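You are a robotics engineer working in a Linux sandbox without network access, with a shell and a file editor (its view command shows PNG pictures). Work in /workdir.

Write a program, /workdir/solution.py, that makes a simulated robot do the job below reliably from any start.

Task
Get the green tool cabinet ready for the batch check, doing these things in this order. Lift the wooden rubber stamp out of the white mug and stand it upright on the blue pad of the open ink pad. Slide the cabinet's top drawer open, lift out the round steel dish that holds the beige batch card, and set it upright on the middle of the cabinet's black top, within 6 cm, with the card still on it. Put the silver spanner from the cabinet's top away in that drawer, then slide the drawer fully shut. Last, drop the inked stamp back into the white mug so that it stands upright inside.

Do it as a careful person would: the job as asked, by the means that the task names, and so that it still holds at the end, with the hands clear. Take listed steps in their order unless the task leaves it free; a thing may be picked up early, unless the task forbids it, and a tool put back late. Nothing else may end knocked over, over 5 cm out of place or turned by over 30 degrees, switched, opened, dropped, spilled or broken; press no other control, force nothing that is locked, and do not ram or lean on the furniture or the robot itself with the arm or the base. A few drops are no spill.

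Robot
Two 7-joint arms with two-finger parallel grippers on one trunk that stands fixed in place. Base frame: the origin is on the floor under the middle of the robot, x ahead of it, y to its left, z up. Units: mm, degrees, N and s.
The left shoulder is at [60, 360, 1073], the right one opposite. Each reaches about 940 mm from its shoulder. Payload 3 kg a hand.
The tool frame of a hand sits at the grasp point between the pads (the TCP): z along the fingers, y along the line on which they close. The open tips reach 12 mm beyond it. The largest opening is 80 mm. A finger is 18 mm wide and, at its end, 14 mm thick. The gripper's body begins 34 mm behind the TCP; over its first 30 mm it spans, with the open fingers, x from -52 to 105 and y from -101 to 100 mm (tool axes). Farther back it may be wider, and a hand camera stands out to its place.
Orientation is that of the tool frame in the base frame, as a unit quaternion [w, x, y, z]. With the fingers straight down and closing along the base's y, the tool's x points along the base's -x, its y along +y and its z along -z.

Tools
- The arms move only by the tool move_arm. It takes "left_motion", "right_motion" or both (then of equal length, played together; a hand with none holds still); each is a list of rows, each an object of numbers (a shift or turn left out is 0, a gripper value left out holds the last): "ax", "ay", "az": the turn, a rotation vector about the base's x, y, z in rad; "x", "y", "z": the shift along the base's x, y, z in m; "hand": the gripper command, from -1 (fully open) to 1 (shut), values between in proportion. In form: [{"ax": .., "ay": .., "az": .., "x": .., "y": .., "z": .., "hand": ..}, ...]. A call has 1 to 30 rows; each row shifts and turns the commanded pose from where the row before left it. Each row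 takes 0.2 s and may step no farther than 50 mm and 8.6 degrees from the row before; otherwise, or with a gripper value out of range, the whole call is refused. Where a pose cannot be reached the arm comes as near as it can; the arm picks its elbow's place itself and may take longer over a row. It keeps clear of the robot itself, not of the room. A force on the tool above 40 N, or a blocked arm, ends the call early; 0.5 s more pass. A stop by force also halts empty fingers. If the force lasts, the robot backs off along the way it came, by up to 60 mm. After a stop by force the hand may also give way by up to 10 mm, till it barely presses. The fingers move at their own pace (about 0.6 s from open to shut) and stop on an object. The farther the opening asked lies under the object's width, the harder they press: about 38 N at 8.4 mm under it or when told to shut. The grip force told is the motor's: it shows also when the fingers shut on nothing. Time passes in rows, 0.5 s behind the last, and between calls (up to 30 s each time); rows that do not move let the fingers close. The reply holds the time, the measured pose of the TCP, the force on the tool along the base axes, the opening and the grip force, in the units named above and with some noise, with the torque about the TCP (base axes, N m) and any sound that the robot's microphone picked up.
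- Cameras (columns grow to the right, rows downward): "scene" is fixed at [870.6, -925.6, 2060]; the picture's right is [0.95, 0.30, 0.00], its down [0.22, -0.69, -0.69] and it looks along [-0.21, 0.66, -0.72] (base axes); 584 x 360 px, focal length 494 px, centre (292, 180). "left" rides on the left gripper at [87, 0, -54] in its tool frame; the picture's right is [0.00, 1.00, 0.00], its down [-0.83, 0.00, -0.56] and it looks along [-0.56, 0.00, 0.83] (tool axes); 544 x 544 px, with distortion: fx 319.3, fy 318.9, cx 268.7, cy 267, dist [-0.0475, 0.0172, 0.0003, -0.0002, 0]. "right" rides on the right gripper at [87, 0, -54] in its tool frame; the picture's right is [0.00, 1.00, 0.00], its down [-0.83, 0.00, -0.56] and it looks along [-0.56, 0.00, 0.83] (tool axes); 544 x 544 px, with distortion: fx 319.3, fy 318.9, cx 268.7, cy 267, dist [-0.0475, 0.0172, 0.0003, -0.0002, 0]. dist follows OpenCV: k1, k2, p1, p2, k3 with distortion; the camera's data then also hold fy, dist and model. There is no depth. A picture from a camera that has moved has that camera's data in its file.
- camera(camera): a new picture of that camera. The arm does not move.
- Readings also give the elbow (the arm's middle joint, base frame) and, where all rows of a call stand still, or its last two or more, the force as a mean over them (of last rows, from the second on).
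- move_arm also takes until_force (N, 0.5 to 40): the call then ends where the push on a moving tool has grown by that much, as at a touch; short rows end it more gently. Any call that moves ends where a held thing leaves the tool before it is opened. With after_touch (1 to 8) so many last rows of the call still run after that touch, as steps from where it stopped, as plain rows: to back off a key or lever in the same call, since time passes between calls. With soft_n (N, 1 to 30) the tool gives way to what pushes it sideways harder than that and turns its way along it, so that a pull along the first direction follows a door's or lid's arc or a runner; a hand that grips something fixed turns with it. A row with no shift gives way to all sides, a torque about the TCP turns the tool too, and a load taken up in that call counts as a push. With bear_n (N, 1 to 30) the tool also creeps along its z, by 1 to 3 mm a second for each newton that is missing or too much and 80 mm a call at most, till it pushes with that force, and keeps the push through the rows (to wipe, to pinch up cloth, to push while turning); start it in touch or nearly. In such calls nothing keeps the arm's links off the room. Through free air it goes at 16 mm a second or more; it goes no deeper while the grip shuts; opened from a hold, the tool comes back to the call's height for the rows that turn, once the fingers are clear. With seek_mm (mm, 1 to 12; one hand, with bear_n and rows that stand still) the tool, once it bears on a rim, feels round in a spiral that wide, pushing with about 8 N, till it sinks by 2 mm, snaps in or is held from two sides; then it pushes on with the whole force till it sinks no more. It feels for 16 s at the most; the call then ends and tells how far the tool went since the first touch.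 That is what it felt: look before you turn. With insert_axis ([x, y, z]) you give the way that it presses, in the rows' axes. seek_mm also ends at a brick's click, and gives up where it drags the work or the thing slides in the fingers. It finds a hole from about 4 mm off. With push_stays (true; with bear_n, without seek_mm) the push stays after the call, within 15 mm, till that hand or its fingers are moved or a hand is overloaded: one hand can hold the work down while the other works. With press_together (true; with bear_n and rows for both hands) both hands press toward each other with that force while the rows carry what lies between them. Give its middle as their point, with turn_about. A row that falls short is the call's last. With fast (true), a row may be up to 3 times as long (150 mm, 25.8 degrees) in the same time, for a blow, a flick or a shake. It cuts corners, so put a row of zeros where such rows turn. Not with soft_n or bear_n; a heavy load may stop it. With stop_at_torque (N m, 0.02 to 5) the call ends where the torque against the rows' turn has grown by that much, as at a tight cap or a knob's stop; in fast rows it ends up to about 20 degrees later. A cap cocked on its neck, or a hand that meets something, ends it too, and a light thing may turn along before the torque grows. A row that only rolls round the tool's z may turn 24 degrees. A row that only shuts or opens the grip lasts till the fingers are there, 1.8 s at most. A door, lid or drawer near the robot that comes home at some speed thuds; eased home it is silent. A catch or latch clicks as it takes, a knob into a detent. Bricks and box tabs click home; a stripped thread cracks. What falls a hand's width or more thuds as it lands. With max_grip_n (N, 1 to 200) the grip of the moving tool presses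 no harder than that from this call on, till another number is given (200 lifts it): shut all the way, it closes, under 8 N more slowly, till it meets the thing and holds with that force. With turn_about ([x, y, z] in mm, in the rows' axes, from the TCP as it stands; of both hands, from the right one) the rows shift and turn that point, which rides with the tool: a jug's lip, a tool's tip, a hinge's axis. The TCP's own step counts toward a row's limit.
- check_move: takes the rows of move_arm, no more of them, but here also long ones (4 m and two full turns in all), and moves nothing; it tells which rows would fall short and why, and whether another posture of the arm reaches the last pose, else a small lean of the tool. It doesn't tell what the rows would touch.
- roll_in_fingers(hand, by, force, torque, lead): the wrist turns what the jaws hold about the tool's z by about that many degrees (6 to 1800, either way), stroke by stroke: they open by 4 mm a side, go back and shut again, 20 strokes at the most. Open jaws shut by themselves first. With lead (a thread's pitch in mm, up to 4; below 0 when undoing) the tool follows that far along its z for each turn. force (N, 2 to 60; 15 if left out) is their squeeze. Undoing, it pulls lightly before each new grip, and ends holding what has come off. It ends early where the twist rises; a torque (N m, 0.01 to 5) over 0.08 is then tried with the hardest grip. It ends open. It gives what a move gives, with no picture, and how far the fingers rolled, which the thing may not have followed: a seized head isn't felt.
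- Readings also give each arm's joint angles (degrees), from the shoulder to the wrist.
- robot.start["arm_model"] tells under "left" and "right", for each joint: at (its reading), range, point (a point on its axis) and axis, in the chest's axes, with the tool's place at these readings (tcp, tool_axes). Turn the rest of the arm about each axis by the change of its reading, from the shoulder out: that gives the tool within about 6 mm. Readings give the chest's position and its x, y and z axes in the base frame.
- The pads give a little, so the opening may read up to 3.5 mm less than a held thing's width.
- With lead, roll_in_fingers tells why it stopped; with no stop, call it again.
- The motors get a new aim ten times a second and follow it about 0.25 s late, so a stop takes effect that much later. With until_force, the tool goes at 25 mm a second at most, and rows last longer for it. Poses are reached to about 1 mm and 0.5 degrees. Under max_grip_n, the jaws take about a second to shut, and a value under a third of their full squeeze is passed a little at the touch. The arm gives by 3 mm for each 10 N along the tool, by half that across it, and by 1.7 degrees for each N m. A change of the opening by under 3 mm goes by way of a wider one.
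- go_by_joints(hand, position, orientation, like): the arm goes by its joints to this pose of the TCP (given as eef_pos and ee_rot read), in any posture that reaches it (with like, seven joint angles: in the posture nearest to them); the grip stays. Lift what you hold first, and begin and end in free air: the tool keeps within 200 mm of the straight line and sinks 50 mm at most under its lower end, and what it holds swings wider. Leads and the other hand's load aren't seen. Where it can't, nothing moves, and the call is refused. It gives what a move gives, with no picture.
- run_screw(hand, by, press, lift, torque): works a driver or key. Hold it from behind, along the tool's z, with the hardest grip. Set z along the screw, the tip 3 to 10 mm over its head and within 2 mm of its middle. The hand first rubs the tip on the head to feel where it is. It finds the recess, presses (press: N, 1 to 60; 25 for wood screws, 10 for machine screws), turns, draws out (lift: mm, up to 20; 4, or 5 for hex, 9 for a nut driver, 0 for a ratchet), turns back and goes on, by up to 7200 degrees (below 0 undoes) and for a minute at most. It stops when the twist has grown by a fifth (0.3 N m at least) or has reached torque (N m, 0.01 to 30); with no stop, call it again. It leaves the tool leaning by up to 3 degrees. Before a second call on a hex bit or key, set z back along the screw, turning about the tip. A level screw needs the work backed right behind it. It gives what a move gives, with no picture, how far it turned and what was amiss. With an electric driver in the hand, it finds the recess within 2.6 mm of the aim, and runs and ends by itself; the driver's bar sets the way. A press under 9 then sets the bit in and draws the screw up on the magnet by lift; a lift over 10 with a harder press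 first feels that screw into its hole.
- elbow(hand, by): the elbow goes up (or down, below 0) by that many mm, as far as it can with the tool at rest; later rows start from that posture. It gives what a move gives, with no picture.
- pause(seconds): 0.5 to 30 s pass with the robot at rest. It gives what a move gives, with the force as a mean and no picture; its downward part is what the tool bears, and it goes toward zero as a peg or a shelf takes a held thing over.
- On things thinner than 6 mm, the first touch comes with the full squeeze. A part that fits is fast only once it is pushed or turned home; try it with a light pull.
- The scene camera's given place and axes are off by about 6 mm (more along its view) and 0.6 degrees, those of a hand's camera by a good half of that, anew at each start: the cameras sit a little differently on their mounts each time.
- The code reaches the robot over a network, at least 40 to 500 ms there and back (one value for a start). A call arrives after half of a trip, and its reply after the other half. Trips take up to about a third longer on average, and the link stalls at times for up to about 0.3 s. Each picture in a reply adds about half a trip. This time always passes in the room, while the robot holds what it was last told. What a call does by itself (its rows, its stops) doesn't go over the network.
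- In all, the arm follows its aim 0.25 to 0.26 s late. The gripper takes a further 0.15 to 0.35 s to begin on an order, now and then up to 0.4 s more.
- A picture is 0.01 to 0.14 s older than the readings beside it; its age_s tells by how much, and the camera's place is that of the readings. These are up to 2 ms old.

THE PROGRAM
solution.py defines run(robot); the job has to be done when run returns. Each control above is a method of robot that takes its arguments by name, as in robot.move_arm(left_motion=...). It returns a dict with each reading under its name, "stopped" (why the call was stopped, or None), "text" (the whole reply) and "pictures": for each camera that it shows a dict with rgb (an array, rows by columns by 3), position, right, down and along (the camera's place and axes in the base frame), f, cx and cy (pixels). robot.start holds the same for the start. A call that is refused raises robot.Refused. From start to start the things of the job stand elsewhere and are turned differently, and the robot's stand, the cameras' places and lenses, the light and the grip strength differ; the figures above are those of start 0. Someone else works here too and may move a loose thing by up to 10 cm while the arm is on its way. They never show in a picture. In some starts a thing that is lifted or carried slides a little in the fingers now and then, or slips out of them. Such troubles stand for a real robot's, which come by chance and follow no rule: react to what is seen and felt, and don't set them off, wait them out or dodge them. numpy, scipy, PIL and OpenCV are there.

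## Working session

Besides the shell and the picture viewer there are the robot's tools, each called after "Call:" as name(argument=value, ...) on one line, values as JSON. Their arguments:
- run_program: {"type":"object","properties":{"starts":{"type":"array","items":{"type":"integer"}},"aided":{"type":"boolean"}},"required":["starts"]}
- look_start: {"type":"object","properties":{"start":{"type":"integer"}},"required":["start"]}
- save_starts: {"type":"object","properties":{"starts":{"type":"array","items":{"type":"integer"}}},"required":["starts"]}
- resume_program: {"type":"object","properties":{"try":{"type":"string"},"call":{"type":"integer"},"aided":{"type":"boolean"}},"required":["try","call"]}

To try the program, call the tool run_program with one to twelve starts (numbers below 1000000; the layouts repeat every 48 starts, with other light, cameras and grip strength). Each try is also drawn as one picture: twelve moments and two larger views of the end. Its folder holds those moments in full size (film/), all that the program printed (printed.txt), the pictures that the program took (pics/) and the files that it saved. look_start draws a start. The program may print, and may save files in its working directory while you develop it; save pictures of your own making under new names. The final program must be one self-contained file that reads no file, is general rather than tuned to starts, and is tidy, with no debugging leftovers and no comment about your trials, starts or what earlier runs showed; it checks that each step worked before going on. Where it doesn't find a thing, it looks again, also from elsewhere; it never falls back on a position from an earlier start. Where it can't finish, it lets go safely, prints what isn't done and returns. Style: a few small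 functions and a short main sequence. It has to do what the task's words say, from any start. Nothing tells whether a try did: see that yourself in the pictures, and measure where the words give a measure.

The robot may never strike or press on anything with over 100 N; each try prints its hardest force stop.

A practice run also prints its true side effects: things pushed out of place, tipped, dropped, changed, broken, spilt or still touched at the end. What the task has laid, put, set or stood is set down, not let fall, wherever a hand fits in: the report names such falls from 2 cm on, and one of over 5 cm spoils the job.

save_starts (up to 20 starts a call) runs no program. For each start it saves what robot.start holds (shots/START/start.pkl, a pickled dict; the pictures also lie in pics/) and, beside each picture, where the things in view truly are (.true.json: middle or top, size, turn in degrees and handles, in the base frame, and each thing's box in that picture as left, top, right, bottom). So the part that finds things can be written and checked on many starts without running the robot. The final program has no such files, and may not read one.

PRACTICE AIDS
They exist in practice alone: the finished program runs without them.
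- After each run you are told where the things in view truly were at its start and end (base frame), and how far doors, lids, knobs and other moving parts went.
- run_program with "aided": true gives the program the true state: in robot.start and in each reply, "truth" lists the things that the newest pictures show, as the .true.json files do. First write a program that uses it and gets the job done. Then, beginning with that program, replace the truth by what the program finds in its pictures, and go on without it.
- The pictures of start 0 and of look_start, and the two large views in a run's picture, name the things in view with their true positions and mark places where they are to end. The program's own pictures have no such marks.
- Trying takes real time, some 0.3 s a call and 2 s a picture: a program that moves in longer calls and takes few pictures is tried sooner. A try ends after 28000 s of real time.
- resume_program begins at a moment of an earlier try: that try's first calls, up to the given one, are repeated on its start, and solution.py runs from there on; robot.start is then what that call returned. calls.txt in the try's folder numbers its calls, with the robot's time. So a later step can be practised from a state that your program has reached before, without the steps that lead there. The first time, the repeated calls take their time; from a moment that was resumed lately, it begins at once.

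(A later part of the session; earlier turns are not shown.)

```bash
cd /workdir; wc -l src/* dev/*.py; cat src/a_head.py
```

```text
  101 src/a_head.py
  118 src/c_arm.py
  153 src/d_plan.py
  191 src/e_job.py
   72 dev/base.py
   27 dev/col.py
   10 dev/common.py
   11 dev/crop.py
   23 dev/ex1.py
   25 dev/ex2.py
   38 dev/ex3.py
   36 dev/ex4.py
   30 dev/ex5.py
   16 dev/geo.py
   30 dev/harness.py
    9 dev/m.py
   10 dev/mont.py
   11 dev/mont2.py
    6 dev/reach.py
   21 dev/rect.py
   13 dev/summ.py
   28 dev/truth_eyes.py
  979 total
"""Get the tool cabinet ready for the batch check.

Lengths are in mm, angles in degrees.  Poses are 4 x 4 matrices in the cabinet's frame: the origin
is on the floor under the middle of the top, x points to the wall, y to the left and z up.  A
thing's own origin is the middle of its foot.
"""
from itertools import product

import cv2
import numpy as np
from scipy.spatial.transform import Rotation

# The cabinet
TOP, RIM, RAIL, FLOOR = 960, 966, 931, 852      # heights: mat, its rim, the top's underside, drawer floor
MAT = np.array([218, 328])                      # half sizes of the black mat
FACE, WALL = -230, 238                          # x of the cabinet's front and of the wall behind it
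LIP, PULL, PULL_TOP = -262, 916, 928            # the pull: x of its lip when shut, its middle and top height
INSIDE_FRONT, INSIDE_SIDE, TRAVEL = -210, 300, 372

# The things
KNOB, MUG_FLOOR, MUG_HEIGHT, PAD_HEIGHT, CARD_HEIGHT = 62, 4, 80, 14, 14


class Failed(Exception):
    """A step that can't be finished."""


# ------------------------------------------------------------------------------------- geometry

def at(x=0, y=0, z=0, yaw=0):
    pose = turn("z", yaw)
    pose[:3, 3] = x, y, z
    return pose


def turn(axis, angle):
    pose = np.eye(4)
    pose[:3, :3] = Rotation.from_euler(axis, angle, degrees=True).as_matrix()
    return pose


def hand_down(azimuth=0, lean=0, roll=0):
    """Fingers down, leaning toward the azimuth; at roll 0 the camera is on the low, near side."""
    return turn("z", azimuth) @ turn("y", 180 - lean) @ turn("z", roll)


def shifted(poses, by):
    poses = np.array(poses)
    poses[..., :3, 3] += by
    return poses


def raised(pose, height):
    return shifted(pose, [0, 0, height - pose[2, 3]])


def placed(poses, points):
    """Points given in the frame of each pose, in the outer frame."""
    return np.asarray(points, float) @ np.swapaxes(poses[..., :3, :3], -1, -2) + poses[..., None, :3, 3]


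def yaw_of(pose):
    return np.degrees(np.arctan2(pose[1, 0], pose[0, 0]))


def gap(a, b):
    return np.linalg.norm(a[:3, 3] - b[:3, 3])


def unit(v):
    return v / np.linalg.norm(v, axis=-1, keepdims=True)


def grid(*axes):
    return np.array(list(product(*axes)), float)


def ring(radius, z=0, count=16):
    a = np.arange(count) * 2 * np.pi / count
    return np.c_[radius * np.cos(a), radius * np.sin(a), np.full(count, z)]


def box(x0, x1, y0, y1, z0, z1):
    return (x0 + x1) / 2, (y0 + y1) / 2, (z0 + z1) / 2, (x1 - x0) / 2, (y1 - y0) / 2, (z1 - z0) / 2, 0


def cylinder(centre, radius, z0, z1):
    return centre[0], centre[1], (z0 + z1) / 2, 0, 0, (z1 - z0) / 2, radius


def clearance(points, solids):
    """Distance of each set of points (..., n, 3) from the nearest solid; below 0 inside one."""
    x, y, z = np.ascontiguousarray(np.moveaxis(points, -1, 0), np.float32)
    least = np.full(points.shape[:-2], np.inf)
    for cx, cy, cz, hx, hy, hz, radius in np.array(solids, np.float32):
        dx, dy, dz = abs(x - cx) - hx, abs(y - cy) - hy, abs(z - cz) - hz
        side = np.sqrt(dx.clip(0) ** 2 + dy.clip(0) ** 2) + np.maximum(dx, dy).clip(None, 0) - radius
        distance = np.sqrt(side.clip(0) ** 2 + dz.clip(0) ** 2) + np.maximum(side, dz).clip(None, 0)
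        least = np.minimum(least, distance.min(-1))
    return least
```

```bash
cd /workdir; cat src/c_arm.py src/d_plan.py
```

```text
# ----------------------------------------------------------------------------------------- arms

FINGERS = np.vstack([grid([-9, 9], [-27, 27], [11, -6]), grid([-10, 10], [-40, 40], [-26])])
HAND = np.vstack([
    grid([-19, 19], np.linspace(-100, 100, 9), [-34]), grid([-26, 26], np.linspace(-100, 100, 5), [-65, -95]),
    grid([-52], [-15, 15], [-45, -83]), grid([72, 109], [-15, 15], [-49, -83]), [[45, 0, -76]],
    ring(45, -105, 8), ring(60, -135, 8), ring(48, -170, 8)])
STRETCH = 719                                   # shoulder to wrist with the elbow straight
HIGH = 1220                                     # above this height the hands travel freely


class Arm:
    """One arm, moved by poses in the cabinet's frame."""

    def __init__(self, robot, name, cabinet):
        self.robot, self.name, self.cabinet = robot, name, cabinet
        self.side = 1 if name == "left" else -1
        self.shoulder = placed(np.linalg.inv(cabinet), [[60, 360 * self.side, 1073]])[0]
        self.reply = robot.start
        self.aim = self.pose()
        self.parked = False

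    def read(self, what):
        return self.reply[f"{self.name}_{what}"]

    def pose(self):
        return np.linalg.inv(self.cabinet) @ tool_pose(self.reply, self.name)

    def wrist(self, poses):
        """For tool poses: the wrist's place, the reach to spare, and the angle of the last joint."""
        x, z = poses[..., :3, 0], poses[..., :3, 2]
        out = poses[..., :3, 3] - 207 * z - self.shoulder
        across = unit(out - (out * z).sum(-1, keepdims=True) * z)
        out = out - 88 * across
        roll = np.degrees(np.arctan2(-(x * np.cross(z, across)).sum(-1), -(x * across).sum(-1)))
        return self.shoulder + out, STRETCH - np.linalg.norm(out, axis=-1), (225 - self.side * roll) % 360 - 225

    def slack(self, poses):
        """How far (mm or degrees) the poses are from the limits of the arm."""
        _, spare, roll = self.wrist(poses)
        return np.minimum.reduce([spare, STRETCH - spare - 300, 110 - roll, roll + 200])

    def body(self, poses):
        """Points on the outside of the hand, the wrist and the forearm."""
        wrist = self.wrist(poses)[0]
        back = unit(self.shoulder - wrist)
        aside = unit(np.cross(back, [0, 0, 1]))
        under = [wrist + a * back + b * aside - [0, 0, 58] for a in (0, 70, 140) for b in (-80, -27, 27, 80)]
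        return np.concatenate([placed(poses, HAND), np.stack(under, -2)], -2)

    def within_reach(self, pose):
        """The pose, drawn toward the shoulder as far as the reach asks."""
        while self.wrist(pose)[1] < 4:
            pose = shifted(pose, 2 * unit((self.shoulder - pose[:3, 3]) * [1, 1, 0]))
        return pose

    def rows(self, poses, step=45, swing=8):
        rows, last = [], self.aim
        for pose in poses:
            shift = pose[:3, 3] - last[:3, 3]
            spin = Rotation.from_matrix(pose[:3, :3] @ last[:3, :3].T).as_rotvec()
            count = int(max(np.linalg.norm(shift) / step, np.degrees(np.linalg.norm(spin)) / swing)) + 1
            values = np.r_[self.cabinet[:3, :3] @ shift / 1000, self.cabinet[:3, :3] @ spin] / count
            rows += [dict(zip(("x", "y", "z", "ax", "ay", "az"), values.tolist()))] * count
            last = pose
        return rows

    def can_move(self, *poses):
        rows = self.rows(poses, step=1000, swing=170)
        return "fall short" not in self.robot.check_move(**{self.name + "_motion": rows})["text"]

    def move(self, *poses, step=45, **options):
        """Go through the poses in straight lines; False if the arm stopped or fell short."""
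        rows, self.parked = self.rows(poses, step), False
        for first in range(0, len(rows), 30):
            self.reply = self.robot.move_arm(**{self.name + "_motion": rows[first:first + 30]}, **options)
            if self.reply["stopped"] or "out of reach" in self.reply["text"]:
                self.aim = self.pose()
                return False
        self.aim = poses[-1]
        return True

    def grip(self, opening):
        """Set the fingers and return how far apart they stand."""
        self.reply = self.robot.move_arm(**{self.name + "_motion": [{"hand": 1 - opening / 40}]})
        return self.read("opening")

    def rise(self):
        if self.aim[2, 3] < HIGH - 1:
            self.move(self.within_reach(raised(self.aim, HIGH)))

    def fly(self, pose):
        """Take the empty hand to a high pose, and the arm to its plain elbow-up posture."""
        self.rise()
        pose = self.within_reach(pose)
        wrist, _, roll = self.wrist(pose)
        out = self.cabinet[:3, :3] @ (wrist - self.shoulder)
        goal = self.cabinet @ pose
        self.reply = self.robot.go_by_joints(
            hand=self.name, position=goal[:3, 3].tolist(),
            orientation=np.roll(Rotation.from_matrix(goal[:3, :3]).as_quat(), 1).tolist(),
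            like=[float(-self.side * np.degrees(np.arctan2(out[1], out[0]))), 20, 0, 80, 0, 80, float(roll)])
        self.aim, self.parked = self.pose() if self.reply["stopped"] else pose, False

    def park(self):
        if not self.parked:
            azimuth = 25 * self.side - yaw_of(self.cabinet)
            self.fly(at(*self.shoulder[:2], 1350, azimuth) @ at(480) @ hand_down())
            self.parked = True


def tool_pose(reply, hand):
    """A hand's measured pose in the base frame."""
    pose = at(*reply[hand + "_eef_pos"])
    pose[:3, :3] = Rotation.from_quat(np.roll(reply[hand + "_ee_rot"], -1)).as_matrix()
    return pose


# ------------------------------------------------------------------------------------- planning

class Kind:
    """How a thing is handled: its grips with their costs, its outline, and the fingers' settings."""

    def __init__(self, grips, outline, opening, width, carry):
        self.grips = np.array([grip for grip, _ in grips])
        self.costs = np.array([cost for _, cost in grips], float)
        self.outline, self.opening, self.width, self.carry = outline, opening, width, carry


def tip_depth(lean):
    """How far the lowest corner of a leaning finger lies under the grasp point."""
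    return 11 * np.cos(np.radians(lean)) + 9 * np.sin(np.radians(lean))


KINDS = {
    "stamp": Kind([(at(z=KNOB) @ hand_down(azimuth, lean, roll) @ at(z=-4.5), 0.25 * lean)
                   for azimuth, lean, roll in grid(range(0, 360, 15), (0, 8, 16, 24, 32, 40, 50), (0, 180))],
                  grid([-31, 0, 31], [-16, 16], [3, 19]), opening=38, width=(24, 33), carry=1052),
    "dish": Kind([(at(yaw=angle) @ at(y=48, z=17) @ turn("x", -16) @ at(z=tip_depth(lean))
                   @ hand_down(azimuth, lean, roll), 0.2 * lean)
                  for angle, azimuth, lean, roll in grid(range(0, 360, 15), (0, 180), (0, 15, 30, 42), (0, 180))
                  if lean or not azimuth],
                 np.vstack([ring(55, 35), ring(45, 3), grid([-64, 0, 64], [-38, 38], [CARD_HEIGHT])]),
                 opening=24, width=(0.5, 8), carry=1070),
    "spanner": Kind([(at(x=along, z=1 + tip_depth(lean)) @ hand_down(azimuth, lean, roll), 0.2 * abs(along) + 0.4 * lean)
                     for along, azimuth, lean, roll in grid(range(-48, 49, 12), (0, 180), (0, 12, 25), (0, 180))
                     if lean or not azimuth],
                    grid(np.linspace(-87, 87, 7), [-13, 13], [4]), opening=26, width=(6, 16), carry=1070)}
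AMPLE = 22                                      # more room than this makes a pose no better


class Room:
    """What is known of the cabinet: where the things are and how far the drawer is out."""

    def __init__(self):
        self.things, self.drawer = {}, 0.0

    def in_mug(self, poses):
        return np.linalg.norm(poses[..., :2, 3] - self.things["mug"][:2, 3], axis=-1) < 25

    def surfaces(self):
        return [box(FACE, -FACE, -340, 340, RAIL, TOP), box(LIP - self.drawer, -FACE, -313, 313, 0, FLOOR),
                box(WALL, 2000, -3000, 3000, 0, 3000)]

    def obstacles(self, but=()):
        """The rim, the drawer's walls and the things, as boxes and cylinders."""
        solids = [box(LIP - self.drawer, INSIDE_FRONT - self.drawer, -313, 313, 800, PULL_TOP)]
        for s in (-1, 1):
            solids += [box(*sorted([s * MAT[0], -s * FACE]), -340, 340, RAIL, RIM),
                       box(FACE, -FACE, *sorted([s * MAT[1], s * 340]), RAIL, RIM),
                       box(INSIDE_FRONT - self.drawer, 0, *sorted([s * INSIDE_SIDE, s * 320]), 800, PULL_TOP)]
        parts = {"mug": [(0, 0, 44, 80), (62, 0, 14, 72)], "stamp": [(0, 0, 16, 78), (0, 0, 35, 20)],
                 "dish": [(0, 0, 56, 35), (0, 0, 74, 15)],
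                 "pad": [(x, y, 42, 2) for x in (-22, 22) for y in (0, 72)],
                 "spanner": [(x, 0, 16, 9) for x in range(-72, 73, 24)]}
        for name, pose in self.things.items():
            if name not in but:
                solids += [cylinder(placed(pose, [[x, y, 0]])[0], radius, pose[2, 3] - 20, pose[2, 3] + height)
                           for x, y, radius, height in parts[name]]
        return solids

    def ways(self, name, poses):
        """For each pose of a thing, the shifts that take it up to its carrying height."""
        kind, ways = KINDS[name], np.zeros((len(poses), 4, 3))
        under = placed(poses, kind.outline)[..., 0].max(-1) - FACE + 10
        ways[:, 2:, 0] = -np.where(poses[:, 2, 3] < RAIL, under.clip(0), 0)[:, None]
        ways[:, 1:3, 2] = 24
        ways[:, 2, 2] += 62 * (self.in_mug(poses) & (name == "stamp"))
        ways[:, 3, 2] = kind.carry - poses[:, 2, 3]
        return ways

    def ease(self, arm, name, poses, grips):
        """The least room (to the arm's limits and to the obstacles) with the thing at each of the
        poses in each of the grips, on the whole way up from there."""
        ways = self.ways(name, poses)
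        ways = np.concatenate([ways, ways[:, 2:].mean(1, keepdims=True)], 1)
        tools = shifted(np.repeat((poses[:, None] @ grips)[:, :, None], 5, 2), ways[:, None])
        ease = np.minimum(arm.slack(tools[:, :, :3]).min(-1), AMPLE)
        if name == "stamp":
            lean = np.degrees(np.arccos(-tools[:, :, 0, 2, 2].clip(-1, 1)))
            ease = np.where(self.in_mug(poses)[:, None], np.minimum(ease, 26 - 0.6 * lean), ease)
        tools, good = tools[ease > 0], ease > 0
        body = clearance(arm.body(tools), self.obstacles([name]) + self.surfaces()).min(-1)
        beside = [name, "mug", "pad"] if name == "stamp" else [name]
        fingers = clearance(placed(tools, FINGERS), self.obstacles(beside)).min(-1)
        ease[good] = np.minimum.reduce([ease[good], body, fingers + 6])
        return ease

    def best_goals(self, arm, name, grips, goals):
        """For each grip: the worth of the best of the goals, and that goal."""
        poses, costs = goals
        ease = self.ease(arm, name, poses, grips)
        worth = np.where(ease > 0, ease, ease - 100) - costs[:, None]
        return worth.max(0), poses[worth.argmax(0)]

    def plan(self, arms, name, goals):
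        """The worth, arm and grip of the best way to take a thing to one of the goals."""
        kind, plans = KINDS[name], []
        for arm in arms:
            take = self.ease(arm, name, self.things[name][None], kind.grips)[0]
            good = np.flatnonzero(take > 0)
            if len(good):
                put = self.best_goals(arm, name, kind.grips[good], goals)[0]
                worth = np.minimum(take[good], put) + 0.2 * (take[good] + put) - kind.costs[good]
                plans.append((worth.max(), arm, kind.grips[good[worth.argmax()]]))
        return max(plans, key=lambda plan: plan[0], default=(-np.inf, None, None))

    def free(self, name, poses, costs, margin):
        """Those of the poses at which the thing touches nothing; a tight place costs more."""
        room = clearance(placed(poses, KINDS[name].outline), self.obstacles([name]))
        costs = costs + (margin - room).clip(0)
        return poses[room > 3], costs[room > 3]

    def on_pad(self):
        shifts = grid((-11, 0, 11), (-6, 0, 6), (-8, 0, 8, 172, 180, 188))
        off = abs(shifts[:, 0]) * 0.5 + abs(shifts[:, 1]) + abs((shifts[:, 2] + 90) % 180 - 90) * 0.7
        return np.array([self.things["pad"] @ at(x, y, 0, yaw) for x, y, yaw in shifts])[off < 12], off[off < 12]

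    def into_mug(self):
        return np.array([self.things["mug"] @ at(z=MUG_FLOOR, yaw=yaw) for yaw in range(0, 360, 15)]), np.zeros(24)

    def on_middle(self):
        spots = np.vstack([[[0, 0, 0]], ring(20, count=6), ring(40, count=8)])
        poses = np.array([at(x, y, TOP, yaw) for x, y, _ in spots for yaw in range(0, 360, 20)])
        return self.free("dish", poses, 0.25 * np.hypot(poses[:, 0, 3], poses[:, 1, 3]), 15)

    def into_drawer(self):
        middle = (INSIDE_FRONT - self.drawer + FACE) / 2
        spots = grid((-20, 0, 20), (-160, -80, 0, 80, 160), (0, 15, 30), range(0, 360, 30))
        poses = np.array([at(middle + x, y, FLOOR + z, yaw) for x, y, z, yaw in spots])
        return self.free("spanner", poses, abs(spots[:, :3]) @ [0.05, 0.01, 1.0], 12)

    def halfway(self, arms, name, goals):
        """Free places on the top from which one of the arms can take the thing on to the goals."""
        kind = KINDS[name]
        spots = grid(range(-170, 171, 30), range(-270, 271, 30), [TOP + 5])
        room = clearance(spots[:, None], self.obstacles([name]))
        far = np.max([np.linalg.norm(spots - arm.shoulder, axis=1) for arm in arms], 0)
        spots = spots[np.argsort(far - 2 * room.clip(None, 110) + 1000 * (room < 45))[:6]]
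        poses = np.array([at(x, y, TOP, yaw) for x, y, _ in spots for yaw in range(0, 360, 30)])
        onward = np.full(len(poses), -200.0)
        for arm in arms:
            put = self.best_goals(arm, name, kind.grips, goals)[0]
            good = put > -50
            if good.any():
                take = self.ease(arm, name, poses, kind.grips[good])
                worth = np.minimum(np.where(take > 0, take, take - 100), put[good]) - kind.costs[good]
                onward = np.maximum(onward, worth.max(1))
        return poses, onward.max() - onward
```

```bash
cd /workdir; cat src/e_job.py dev/truth_eyes.py dev/harness.py; tail -40 runs/009_start4/log.txt
```

```text
# ---------------------------------------------------------------------------------------- doing

class Job:
    """The robot's two arms at work on the cabinet."""

    def __init__(self, robot):
        self.robot, self.room = robot, Room()
        self.eyes = Eyes(robot, self.room)
        self.arms = [Arm(robot, name, self.eyes.cabinet) for name in ("left", "right")]

    def make_way_for(self, arm):
        for other in self.arms:
            if other is not arm:
                other.park()

    def find(self, *names):
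        """Look afresh for the things, from one place after another."""
        missing = set(names) - self.eyes.look("scene")
        if missing:
            raise Failed("I can't find the " + " and the ".join(missing))

    def way(self, arm, name, pose, grip):
        """The hand's poses from a thing's place up to its carrying height."""
        tools = [shifted(pose @ grip, by) for by in self.room.ways(name, pose[None])[0]]
        return tools[:1] + [arm.within_reach(tool) for tool in tools[1:]]

    def pick(self, arm, name, grip):
        """Take a thing up; False if it wasn't where expected or didn't come along."""
        kind, things = KINDS[name], self.room.things
        expected = things[name]
        above = self.way(arm, name, expected, grip)[-1]
        self.make_way_for(arm)
        arm.fly(raised(above, HIGH))
        arm.grip(kind.opening)
        arm.move(above)
        if name not in self.eyes.look(arm.name) or gap(things[name], expected) > 15:
            return False
        way = self.way(arm, name, things[name], grip)
        if not arm.move(*way[:0:-1], step=25):
            return False
        arm.move(way[0], until_force=4)
        if gap(arm.pose(), way[0]) < 5 and kind.width[0] < arm.grip(0) < kind.width[1]:
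            return arm.move(*way[1:], step=20)
        arm.grip(kind.opening)
        arm.move(*way[1:])
        return False

    def carry(self, arm, goal):
        """Take the held thing, level, to a pose: by the way round that the wrist allows."""
        start, spin = arm.aim, yaw_of(goal @ np.linalg.inv(arm.aim))
        paths = [np.array([shifted(at(*start[:3, 3], angle * t) @ at(*-start[:3, 3]) @ start, t * (goal - start)[:3, 3])
                           for t in np.linspace(0, 1, 2 + int(abs(angle) / 24))])
                 for angle in (spin, spin - 360 * np.sign(spin))]
        path = min(paths, key=lambda poses: abs(np.diff(arm.wrist(poses)[2])).sum())
        return arm.move(*[arm.within_reach(pose) for pose in path[1:-1]], goal, step=30)

    def put(self, arm, name, grip, goals):
        """Set the held thing down at the best of the goals and take the hand away."""
        kind = KINDS[name]
        for look in (True, False):
            goal = self.room.best_goals(arm, name, grip[None], goals())[1][0]
            way = self.way(arm, name, goal, grip)
            if not self.carry(arm, way[-1]):
                return
            if look:
                self.eyes.look(arm.name, held=name)
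        arm.move(way[2], way[1], shifted(way[0], [0, 0, 12]), step=20)
        arm.move(shifted(way[0], [0, 0, -8]), until_force=3)
        self.room.things[name] = arm.pose() @ np.linalg.inv(grip)
        arm.grip(kind.opening)
        arm.move(*way[1:], step=25)
        self.eyes.look(arm.name)

    def bring(self, name, goals, done):
        """Move a thing to one of the goals, if need be by way of a stop on the top."""
        for _ in range(8):
            if done():
                return
            aims = goals
            worth, arm, grip = self.room.plan(self.arms, name, aims())
            if worth < 8:
                stops = self.room.halfway(self.arms, name, goals())
                detour = self.room.plan(self.arms, name, stops)
                if detour[0] > worth + 5 and not self.relayed:
                    (worth, arm, grip), aims = detour, lambda: stops
            log("plan", name, round(worth, 1), arm and arm.name, aims is goals)
            if worth < -50:
                raise Failed(f"the {name} or its place is out of my reach")
            if self.pick(arm, name, grip):
                self.put(arm, name, grip, aims)
                self.relayed = aims is not goals
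            else:
                self.find(name)
        raise Failed(f"the {name} didn't get there")

    def widest(self):
        """How far the drawer can come out before it meets the foot of an arm."""
        widest = TRAVEL
        for x, y, _ in (arm.shoulder for arm in self.arms):
            aside = max(abs(y) - 313, 0)
            if aside < 85:
                widest = min(widest, LIP - x - np.sqrt(85 ** 2 - aside ** 2))
        return widest

    def pull_way(self, to):
        """An arm and its poses for sliding the drawer: level fingers that pinch the pull."""
        def strain(choice):
            arm, y, azimuth = choice
            wrists = [[LIP - out - 207, y - 3.5 * azimuth, PULL] - arm.shoulder for out in (self.room.drawer, to)]
            return max(abs(np.linalg.norm(wrists, axis=1) - 480)) + 5 * abs(azimuth)

        for arm, y, azimuth in sorted(product(self.arms, range(-250, 251, 50), (0, -15, 15)), key=strain)[:30]:
            roll = 90 if arm.shoulder[1] > y else -90
            way = [at(LIP - out + x, y, PULL + z) @ hand_down(azimuth, lean, roll)
                   for out, x, z, lean in [(self.room.drawer, -45, 200, 45), (self.room.drawer, -30, 0, 90),
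                                           (self.room.drawer, 3, 0, 90), (to, 3, 0, 90),
                                           (to, -22, 0, 90), (to, -22, 200, 45)]]
            if arm.can_move(*way):
                log("pull", arm.name, y, azimuth)
                return arm, way
        raise Failed("no arm can follow the drawer's pull")

    def slide_drawer(self, to):
        self.make_way_for(None)
        arm, (above, before, start, end, behind, away) = self.pull_way(to)
        arm.grip(50)
        arm.move(above, before)
        arm.move(start, until_force=5)
        if not 20 < arm.grip(0) < 28:
            raise Failed("the fingers missed the drawer's pull")
        way = unit(end[:3, 3] - start[:3, 3])
        arm.move(shifted(end, -20 * way), step=18)
        arm.move(shifted(end, 0 * way if to else 8 * way), until_force=10)
        self.room.drawer += start[0, 3] - arm.pose()[0, 3]
        log("drawer", self.room.drawer)
        arm.grip(50)
        arm.move(behind, away)


def ink_stamp(job):
    room = job.room
    job.relayed = False
    job.find("mug", "stamp", "pad", "spanner")
    job.bring("stamp", room.on_pad, lambda: gap(room.things["stamp"], room.things["pad"]) < 18)


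def open_drawer(job):
    job.slide_drawer(min(250, job.widest()))
    job.eyes.look("scene")
    if "dish" not in job.room.things or job.room.things["dish"][0, 3] > FACE - 100:
        if job.widest() > job.room.drawer + 10:
            job.room.things.pop("dish", None)
            job.slide_drawer(job.widest())
    job.make_way_for(None)
    job.find("dish")


def move_dish(job):
    job.bring("dish", job.room.on_middle, lambda: gap(job.room.things["dish"], at(z=TOP)) < 52)


def stow_spanner(job):
    job.find("spanner")
    job.bring("spanner", job.room.into_drawer, lambda: job.room.things["spanner"][2, 3] < RAIL)


def shut_drawer(job):
    job.slide_drawer(0)
    job.room.things.pop("spanner")


def return_stamp(job):
    job.find("mug", "stamp")
    job.bring("stamp", job.room.into_mug, lambda: job.room.in_mug(job.room.things["stamp"]))


STEPS = [("stand the stamp on the ink pad", ink_stamp), ("open the top drawer", open_drawer),
         ("set the dish on the middle of the top", move_dish), ("put the spanner in the drawer", stow_spanner),
         ("shut the drawer", shut_drawer), ("put the stamp back in the mug", return_stamp)]


def run(robot):
    job, left = Job(robot), list(STEPS)
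    try:
        while left:
            left[0][1](job)
            left.pop(0)
        job.make_way_for(None)
    except (Failed, robot.Refused) as why:
        print(f"Stopped: {why}. Not done:", "; ".join(name for name, _ in left))

class Eyes:
    "development only: reads the true state"
    def __init__(self, robot, room):
        self.robot, self.room = robot, room
        T={t['name']:t for t in robot.start['truth']}
        a=-np.array(T['top tool cabinet drawer']['axis'])
        self.cabinet=at(*T['tool cabinet top']['top'][:2],0,np.degrees(np.arctan2(a[1],a[0])))
        self.take(robot.start['truth'],None)
    def take(self,truth,held):
        seen=set(); N={'rubber stamp':'stamp','enamel mug':'mug','spanner':'spanner','steel parts dish':'dish'}
        for t in truth:
            n=N.get(t['name'])
            if t['name']=='ink pad' and 'top' in t: n='pad'; p=at(*t['top'],t['yaw'])
            elif n is None: continue
            else:
                p=at(*t['centre'][:2],t['foot_top_z'][0]+(2 if n=='spanner' else 0),t['yaw'])
                if n=='mug': p=p@at(-15.5)
                if n=='dish': p=at(*t['centre'][:2],t['foot_top_z'][0],t['yaw'])
            p=np.linalg.inv(self.cabinet)@p
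            if n==held: log('   held',n,p[:3,3],t.get('tilt')); continue
            old=self.room.things.get(n)
            if old is None or gap(old,p)>1.5 or t.get('tilt',0)>2: log('   truth',n,p[:3,3],round(yaw_of(p)),'tilt',t.get('tilt'),'was',None if old is None else old[:3,3])
            self.room.things[n]=p; seen.add(n)
        return seen
    def look(self,camera,held=None):
        return self.take(self.robot.camera(camera=camera)['truth'],held)



# ---- development harness
import pickle, time
np.set_printoptions(precision=1, suppress=True, linewidth=200)
def log(*a): print(*a, file=open('log.txt', 'a'))
class Spy:
    def __init__(s, robot): s._r=robot; s.start=robot.start; s.Refused=robot.Refused; s.n=0; s.keep(robot.start)
    def keep(s,r):
        if r.get('pictures'): pickle.dump({k:v for k,v in r.items() if k!='text'},open('shot%03d.pkl'%s.n,'wb'))
    def __getattr__(s, name):
        def call(**kw):
            try: r=getattr(s._r,name)(**kw)
            except s.Refused as e: log('REFUSED',name,e); raise
            s.n+=1
            if name=='camera': log('#%d'%s.n,'camera',kw['camera']); s.keep(r); return r
            if name=='check_move':
                if 'short' in r['text']: log('#%d'%s.n,'check',r['text'][:130])
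                return r
            h=kw.get('hand') or ('left' if 'left_motion' in kw else 'right')
            rows=kw.get(h+'_motion',[])
            ex=[l[:170] for l in r['text'].split('\n') if not l.startswith(('left_','right_','chest','clock','truth')) and 'joints allow' not in l]
            log('#%d'%s.n,r['clock'],h[0].upper(),name[:4],len(rows),kw.get('until_force',''),np.array(r[h+'_eef_pos']),'F',np.array(r[h+'_wrist_force']),'w',r[h+'_opening'],'q',np.round(r[h+'_joint angles']).astype(int),*ex)
            return r
        return call
_run=run
def run(robot):
    t=time.process_time()
    try: _run(Spy(robot))
    finally: log('cpu',time.process_time()-t)
#101 174.6 L move 1  [ 812.9  185.1 1220.1] F [-0.4 -0.2 -0.1] w 38.1 q [  7  41   9  40   1  84 -24] stops so far: 1, the hardest at 43 N
#102 175.9 L move 3  [ 843.5  177.6 1118.7] F [ 0.8 -0.2 -0.2] w 38.1 q [  7  44   9  50   0  71 -25] stops so far: 1, the hardest at 43 N
#103 camera left
   truth spanner [-293.    0.  852.] 0 tilt 1 was [-252.    0.  852.]
#104 177.6 L move 5  [ 844.1  177.9 1064.5] F [-0.3 -0.5  0.1] w 38.1 q [  6  43   9  60   1  63 -25] stops so far: 1, the hardest at 43 N
#105 179.1 L move 1 4 [ 843.9  178.2 1040.9] F [ 0.3 -0.8  0.3] w 38.1 q [  6  43   9  63   1  59 -26] stops so far: 1, the hardest at 43 N
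#106 180.3 L move 1  [ 843.9  178.2 1041.1] F [0.6 0.  0.5] w 29.6 q [  6  43   9  63   1  59 -26] stops so far: 1, the hardest at 43 N
#107 182.1 L move 6  [ 844.1  177.5 1119.2] F [0.6 0.7 0. ] w 29.6 q [  7  44   9  50   0  72 -25] stops so far: 1, the hardest at 43 N
#108 184.5 L move 9  [ 677.8    0.3 1117.6] F [ 0.9  0.7 -0.7] w 29.6 q [ 33  23   0  84 -13  63  53] stops so far: 1, the hardest at 43 N
#109 camera left
   held stamp [-138.    1. 1050.] 0
#110 185.4 L move 1  [ 677.8   -0.1 1117.4] F [0.2 0.5 0.5] w 29.6 q [ 33  23   0  84 -13  63  53] stops so far: 1, the hardest at 43 N
#111 187.1 L move 6  [ 676.8   -0.7 1038.5] F [-0.2 -0.3 -0.3] w 29.6 q [ 35  25  -3  92 -13  53  54] stops so far: 1, the hardest at 43 N
#112 188.6 L move 1 3 [ 677.5   -0.7 1027.2] F [-0.1  0.3  0.3] w 29.6 q [ 35  26  -3  92 -13  52  55] stops so far: 1, the hardest at 43 N stopped in row 1 (left hand): the force on the tool changed by as much as was asked; the commanded pose now lies on the row's line, as far along as the tool got
#113 189.7 L move 1  [ 677.5   -0.7 1027.2] F [-0.3  0.2  0.7] w 38.2 q [ 35  26  -3  92 -13  52  55] stops so far: 1, the hardest at 43 N
#114 191.3 L move 5  [ 676.5    0.6 1117.4] F [-0.3 -0.4 -0.1] w 38.2 q [ 35  22  -3  84 -12  63  52] stops so far: 1, the hardest at 43 N
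#115 camera left
plan stamp 30.8 right True
#116 193.1 L move 3  [ 676.     0.8 1220. ] F [ 0.2  0.9 -0.7] w 38.2 q [ 35  24  -2  68 -11  78  50] stops so far: 1, the hardest at 43 N
#117 195.8 L go_b 0  [ 494.7  563.4 1349.6] F [0.1 0.1 0.2] w 38.2 q [-23  -9  -2  87   0 101   0] stops so far: 1, the hardest at 43 N
#118 198.1 R go_b 0  [ 672.4   -3.8 1219.2] F [ 0.3 -0.2 -0.8] w 38.0 q [ 30  38  -1  40   1 102  30] stops so far: 1, the hardest at 43 N
#119 199.6 R move 1  [ 672.2   -5.1 1219.7] F [0.1 0.9 0. ] w 38.0 q [ 30  38  -1  41   1 101  30] stops so far: 1, the hardest at 43 N
#120 200.8 R move 3  [ 678.6   -1.2 1121.6] F [0.2 0.4 0.7] w 38.0 q [30 32 -1 66  0 82 30] stops so far: 1, the hardest at 43 N
#121 camera right
#122 202.5 R move 5  [ 679.2   -0.9 1050.7] F [-0.2 -0.3 -0.3] w 38.0 q [30 32  0 76  0 72 30] stops so far: 1, the hardest at 43 N
#123 204.1 R move 1 4 [ 678.9   -1.1 1026.4] F [-0.2  0.   1.2] w 38.0 q [30 33  0 78  0 69 30] stops so far: 1, the hardest at 43 N
#124 205.4 R move 1  [ 678.8   -1.  1026.5] F [ 0.2  0.5 -0.2] w 30.0 q [30 33  0 78  0 69 30] stops so far: 1, the hardest at 43 N
#125 207.4 R move 7  [ 678.6   -0.7 1117.5] F [ 0.1  0.  -0.8] w 30.0 q [30 32  0 67  0 82 30] stops so far: 1, the hardest at 43 N
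#126 209.4 R move 7  [ 701.7 -200.2 1117.9] F [-0.6  0.1 -0.4] w 30.0 q [18 19 -5 86  2 75 13] stops so far: 1, the hardest at 43 N
#127 camera right
   held stamp [-116. -200. 1051.] 0
#128 210.3 R move 1  [ 701.8 -200.  1117.7] F [-0.1  0.5 -1. ] w 30.0 q [18 19 -5 86  2 75 13] stops so far: 1, the hardest at 43 N
#129 212.1 R move 6  [ 702.2 -199.5 1043.1] F [ 0.5  0.7 -0.4] w 30.0 q [18 21 -4 94  2 65 13] stops so far: 1, the hardest at 43 N
#130 213.5 R move 1 3 [ 702.2 -199.8 1030.5] F [-0.6  0.2  0.7] w 30.0 q [18 22 -4 95  2 64 13] stops so far: 1, the hardest at 43 N stopped in row 1 (right hand): the force on the tool changed by as much as was asked; the commanded pose now lies on the row's line, as far along as the tool got
#131 214.7 R move 1  [ 702.2 -199.8 1030.4] F [ 0.   0.2 -0.2] w 38.1 q [18 22 -4 95  2 64 13] stops so far: 1, the hardest at 43 N
#132 216.4 R move 5  [ 703.1 -199.3 1118.1] F [-1.   0.5  0.5] w 38.1 q [17 19 -4 86  1 75 13] stops so far: 1, the hardest at 43 N
#133 camera right
#134 217.7 R move 3  [ 702.3 -199.4 1218.9] F [ 0.7  0.2 -0.7] w 38.1 q [17 21 -4 68  1 91 13] stops so far: 1, the hardest at 43 N
#135 219.7 R go_b 0  [ 494.5 -563.1 1349.9] F [-0.8  0.2  0.3] w 38.1 q [-25  -9   0  87   0 102   0] stops so far: 1, the hardest at 43 N
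cpu 10.352400423
```

```bash
cd /workdir; sed -i 's/stops so far[^N]*N//' runs/009_start4/log.txt; sed -n '48,112p' runs/009_start4/log.txt | cut -c1-260; ls runs/009_start4 runs/009_start4/film
```

```text
pull left -50 0
#40 55.5 L move 1  [ 494.9  563.  1349.7] F [-0.5  1.4 -0.2] w 49.9 q [-26  -9   0  87   0 101   0]
#41 60.6 L move 22  [526.  -49.9 916.4] F [-0.1 -0.2 -0.9] w 49.9 q [  14   37   42  129 -136   93   58]
#42 62.5 L move 1 5 [558.8 -50.  917. ] F [ 0.2  0.  -0.4] w 49.9 q [  12   39   41  125 -139   90   57]
#43 65.1 L move 1  [558.6 -49.6 916. ] F [ 0.2 -1.3 -1.9] w 24.0 q [  12   39   41  126 -139   90   57]
#44 68.4 L move 13  [328.9 -49.2 916. ] F [ 0.6  0.2 -5.3] w 23.6 q [  24   36   56  143 -115  112   66]
#45 69.8 L move 1 10 [310.3 -49.4 915.9] F [ 2.4  2.2 -6.5] w 23.6 q [  26   37   57  143 -113  115   66]
drawer 248.7
#46 72.1 L move 1  [310.3 -49.2 914.9] F [0.9 0.  0.5] w 49.7 q [  26   37   57  143 -113  115   67]
#47 74.2 L move 7  [ 283.8  -50.  1115.7] F [ 0.2 -0.9 -0.4] w 49.7 q [-32  47 123 138 -80  95  26]
#48 camera scene
   truth dish [-343.  124.  852.] -92 tilt 0 was None
#49 75.4 L move 3  [ 284.   -49.7 1220. ] F [-0.8  0.2  0.2] w 49.7 q [-33  46 132 128 -75 102  17]
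#50 79.9 L go_b 0  [ 495.1  563.3 1350.4] F [-0.6  0.  -0.7] w 49.7 q [-32  -9   6  87   1 102  -1]
#51 camera scene
plan dish 30.8 left True
#52 85.3 L go_b 0  [ 459.6   74.6 1220.1] F [ 0.2 -0.3 -0.4] w 49.7 q [  44   -9   -3  106  -15   90 -154]
#53 86.5 L move 1  [ 459.6   74.9 1220. ] F [-0.3  0.6  0.9] w 24.0 q [  44   -9   -3  106  -15   90 -154]
#54 87.6 L move 3  [ 460.4   75.9 1097.3] F [-0.6 -0.6  0.1] w 24.0 q [  44   -7   -3  122  -16   72 -150]
#55 camera left
#56 90.3 L move 10  [459.8  74.6 903.3] F [-0.3 -0.6  0.3] w 24.0 q [  42    9   -2  134  -21   45 -142]
#57 91.9 L move 1 4 [459.4  74.7 881.1] F [-1.  -1.4  2.6] w 24.1 q [  41   12   -2  134  -22   42 -141]
#58 93.3 L move 1  [459.6  75.2 883. ] F [-1.1  2.8  8.6] w 3.0 q [  42   11   -2  134  -22   43 -141]
#59 96.5 L move 13  [ 460.1   75.5 1098.1] F [-0.3  0.2 -3.2] w 2.7 q [  40   -7    0  122  -15   72 -151]
#60 103.2 L move 30  [ 748.3   33.3 1097.6] F [ 0.4 -0.6 -2.5] w 2.7 q [ 43  35 -28  72  27  65  44]
#61 104.4 L move 3  [ 776.9   29.  1097.5] F [-0.5  0.5 -3.6] w 2.7 q [ 44  41 -32  64  26  65  69]
#62 camera left
   held dish [  -1.   -1. 1061.] 3
#63 105.3 L move 1  [ 776.4   28.5 1097.7] F [-0.1 -0.2 -3.3] w 2.7 q [ 44  41 -32  65  26  64  69]
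#64 107.3 L move 7  [777.2  28.8 999.2] F [ 0.3  0.9 -2.8] w 2.7 q [ 46  44 -31  74  30  53  65]
#65 108.5 L move 1 3 [776.7  28.7 994. ] F [ 0.5 -1.2 -2.6] w 2.7 q [ 46  44 -31  74  30  52  65] stopped in row 1 (left hand): the force on the tool changed by as much as was asked; the commanded pose now lies on the row's line, as far along as the tool got
#66 109.7 L move 1  [776.8  28.6 994.3] F [-0.5  0.5 -0.1] w 23.5 q [ 46  44 -31  74  30  52  65]
#67 111.5 L move 6  [ 776.    30.3 1098.4] F [-0.1  0.2 -0.6] w 23.5 q [ 44  41 -32  65  27  65  68]
#68 camera left
   truth dish [ -1.  -1. 960.] 158 tilt 0 was [  0.7  -0.5 966.6]
#69 camera scene
plan spanner 11.5 left True
#70 114.0 L move 3  [ 766.4   35.5 1220.8] F [ 0.8 -0.8 -1. ] w 23.5 q [ 37  44 -31  40  26  85  73]
#71 119.9 L go_b 0  [ 639.1  -92.3 1219.6] F [-0.2  0.1 -0.5] w 23.5 q [  38   31    2   55   -8   84 -146]
#72 121.3 L move 1  [ 639.1  -92.4 1219.5] F [-0.8  0.3 -0.1] w 25.3 q [  38   31    2   55   -8   84 -146]
#73 122.6 L move 4  [ 639.8  -92.  1084.3] F [0.7 0.  0.3] w 25.3 q [  39   28    0   80   -7   62 -144]
#74 camera left
#75 124.5 L move 6  [639.  -91.5 998. ] F [0.8 0.8 0.1] w 25.3 q [  39   32    1   87   -8   51 -142]
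#76 126.0 L move 1 4 [639.  -91.7 974.1] F [ 0.1 -0.2  0.1] w 25.3 q [  38   33    1   88   -9   49 -142]
#77 127.7 L move 1  [639.  -91.6 974. ] F [-0.4  1.1 -0.1] w 11.9 q [  38   33    1   88   -9   49 -142]
#78 129.8 L move 8  [ 640.   -91.9 1083.3] F [ 0.5 -0.2 -0.7] w 11.9 q [  38   28    2   80   -8   62 -143]
#79 132.0 L move 8  [ 442.7   -0.2 1083. ] F [-0.1 -0.4 -1.4] w 11.9 q [  40   -8    6  129  -10   52 -130]
#80 camera left
   held spanner [-327.    0. 1069.] 1
#81 133.0 L move 1  [ 443.     0.5 1083.4] F [ 0.6  0.3 -0.4] w 11.9 q [  40   -8    6  129  -10   52 -130]
#82 135.9 L move 12  [445.7  -0.1 878. ] F [ 0.7 -0.5 -0.7] w 11.9 q [  44   13    0  137  -22   22 -118]
#83 137.3 L move 1 3 [446.1  -0.1 866.3] F [ 0.6 -0.6  0.1] w 11.9 q [  44   14   -1  137  -23   21 -116] stopped in row 1 (left hand): the force on the tool changed by as much as was asked; the commanded pose now lies on the row's line, as far along as the to
#84 138.5 L move 1  [446.1  -0.1 866.3] F [-0.8  0.3  0.1] w 26.0 q [  44   14   -1  137  -23   21 -116]
#85 141.1 L move 10  [ 443.    -0.3 1085.1] F [ 0.8 -0.4  0.4] w 26.0 q [  42   -8    4  128  -10   52 -129]
#86 camera left
#87 142.6 L move 4  [ 442.9    0.6 1220.6] F [ 0.4  0.2 -0.3] w 26.0 q [  41  -12    4  112   -8   72 -133]
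#88 146.5 L go_b 0  [ 494.6  563.3 1350.2] F [0.1 0.4 0.2] w 26.0 q [-22  -9  -3  87  -1 102   1]
pull left -50 0
#90 147.7 L move 1  [ 494.7  563.3 1350.1] F [-0.9  0.  -0.5] w 50.0 q [-22  -9  -3  87  -1 102   0]
#91 152.7 L move 22  [278.2 -49.  917. ] F [0.7 0.3 0.7] w 50.0 q [ -7 -89 110 149  -9  25  27]
#92 154.6 L move 1 5 [310.2 -49.7 916.9] F [-0.7  0.6  0.1] w 50.0 q [-13 -90 109 149 -12  20  30]
#93 157.2 L move 1  [310.4 -48.8 916.1] F [-2.   3.8 -3.9] w 23.9 q [-13 -90 109 149 -12  20  30]
#94 159.4 L move 13  [382.7 -49.  916. ] F [-0.8  3.2 -3.4] w 23.9 q [-24 -99 109 146   0   9  21] left hand out of reach, approached as far as the arm can: row 5 (row 5: the arm would meet the robot's body; short by 16.0 mm and 0.0 degrees)
#95 160.1 L move 5 10 [382.8 -49.  916. ] F [-1.   3.1 -3.5] w 23.9 q [-24 -99 109 146   0   9  21] left hand out of reach, approached as far as the arm can: row 1 (row 1: the arm would meet the robot's body; short by 36.0 mm and 0.0 degrees)
drawer 176.2
runs/009_start4:
calls.txt
film
film.png
log.txt
pics
printed.txt
shot000.pkl
shot001.pkl
shot006.pkl
shot012.pkl
shot018.pkl
shot024.pkl
shot030.pkl
shot036.pkl
shot048.pkl
shot051.pkl
shot055.pkl
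shot062.pkl
shot068.pkl
shot069.pkl
shot074.pkl
shot080.pkl
shot086.pkl
shot098.pkl
shot103.pkl
shot109.pkl
shot115.pkl
shot121.pkl
shot127.pkl
shot133.pkl
solution.py

runs/009_start4/film:
00_0s.png
01_11s.png
02_30s.png
03_54s.png
04_74s.png
05_80s.png
06_97s.png
07_112s.png
08_136s.png
09_163s.png
10_196s.png
11_220s.png
```

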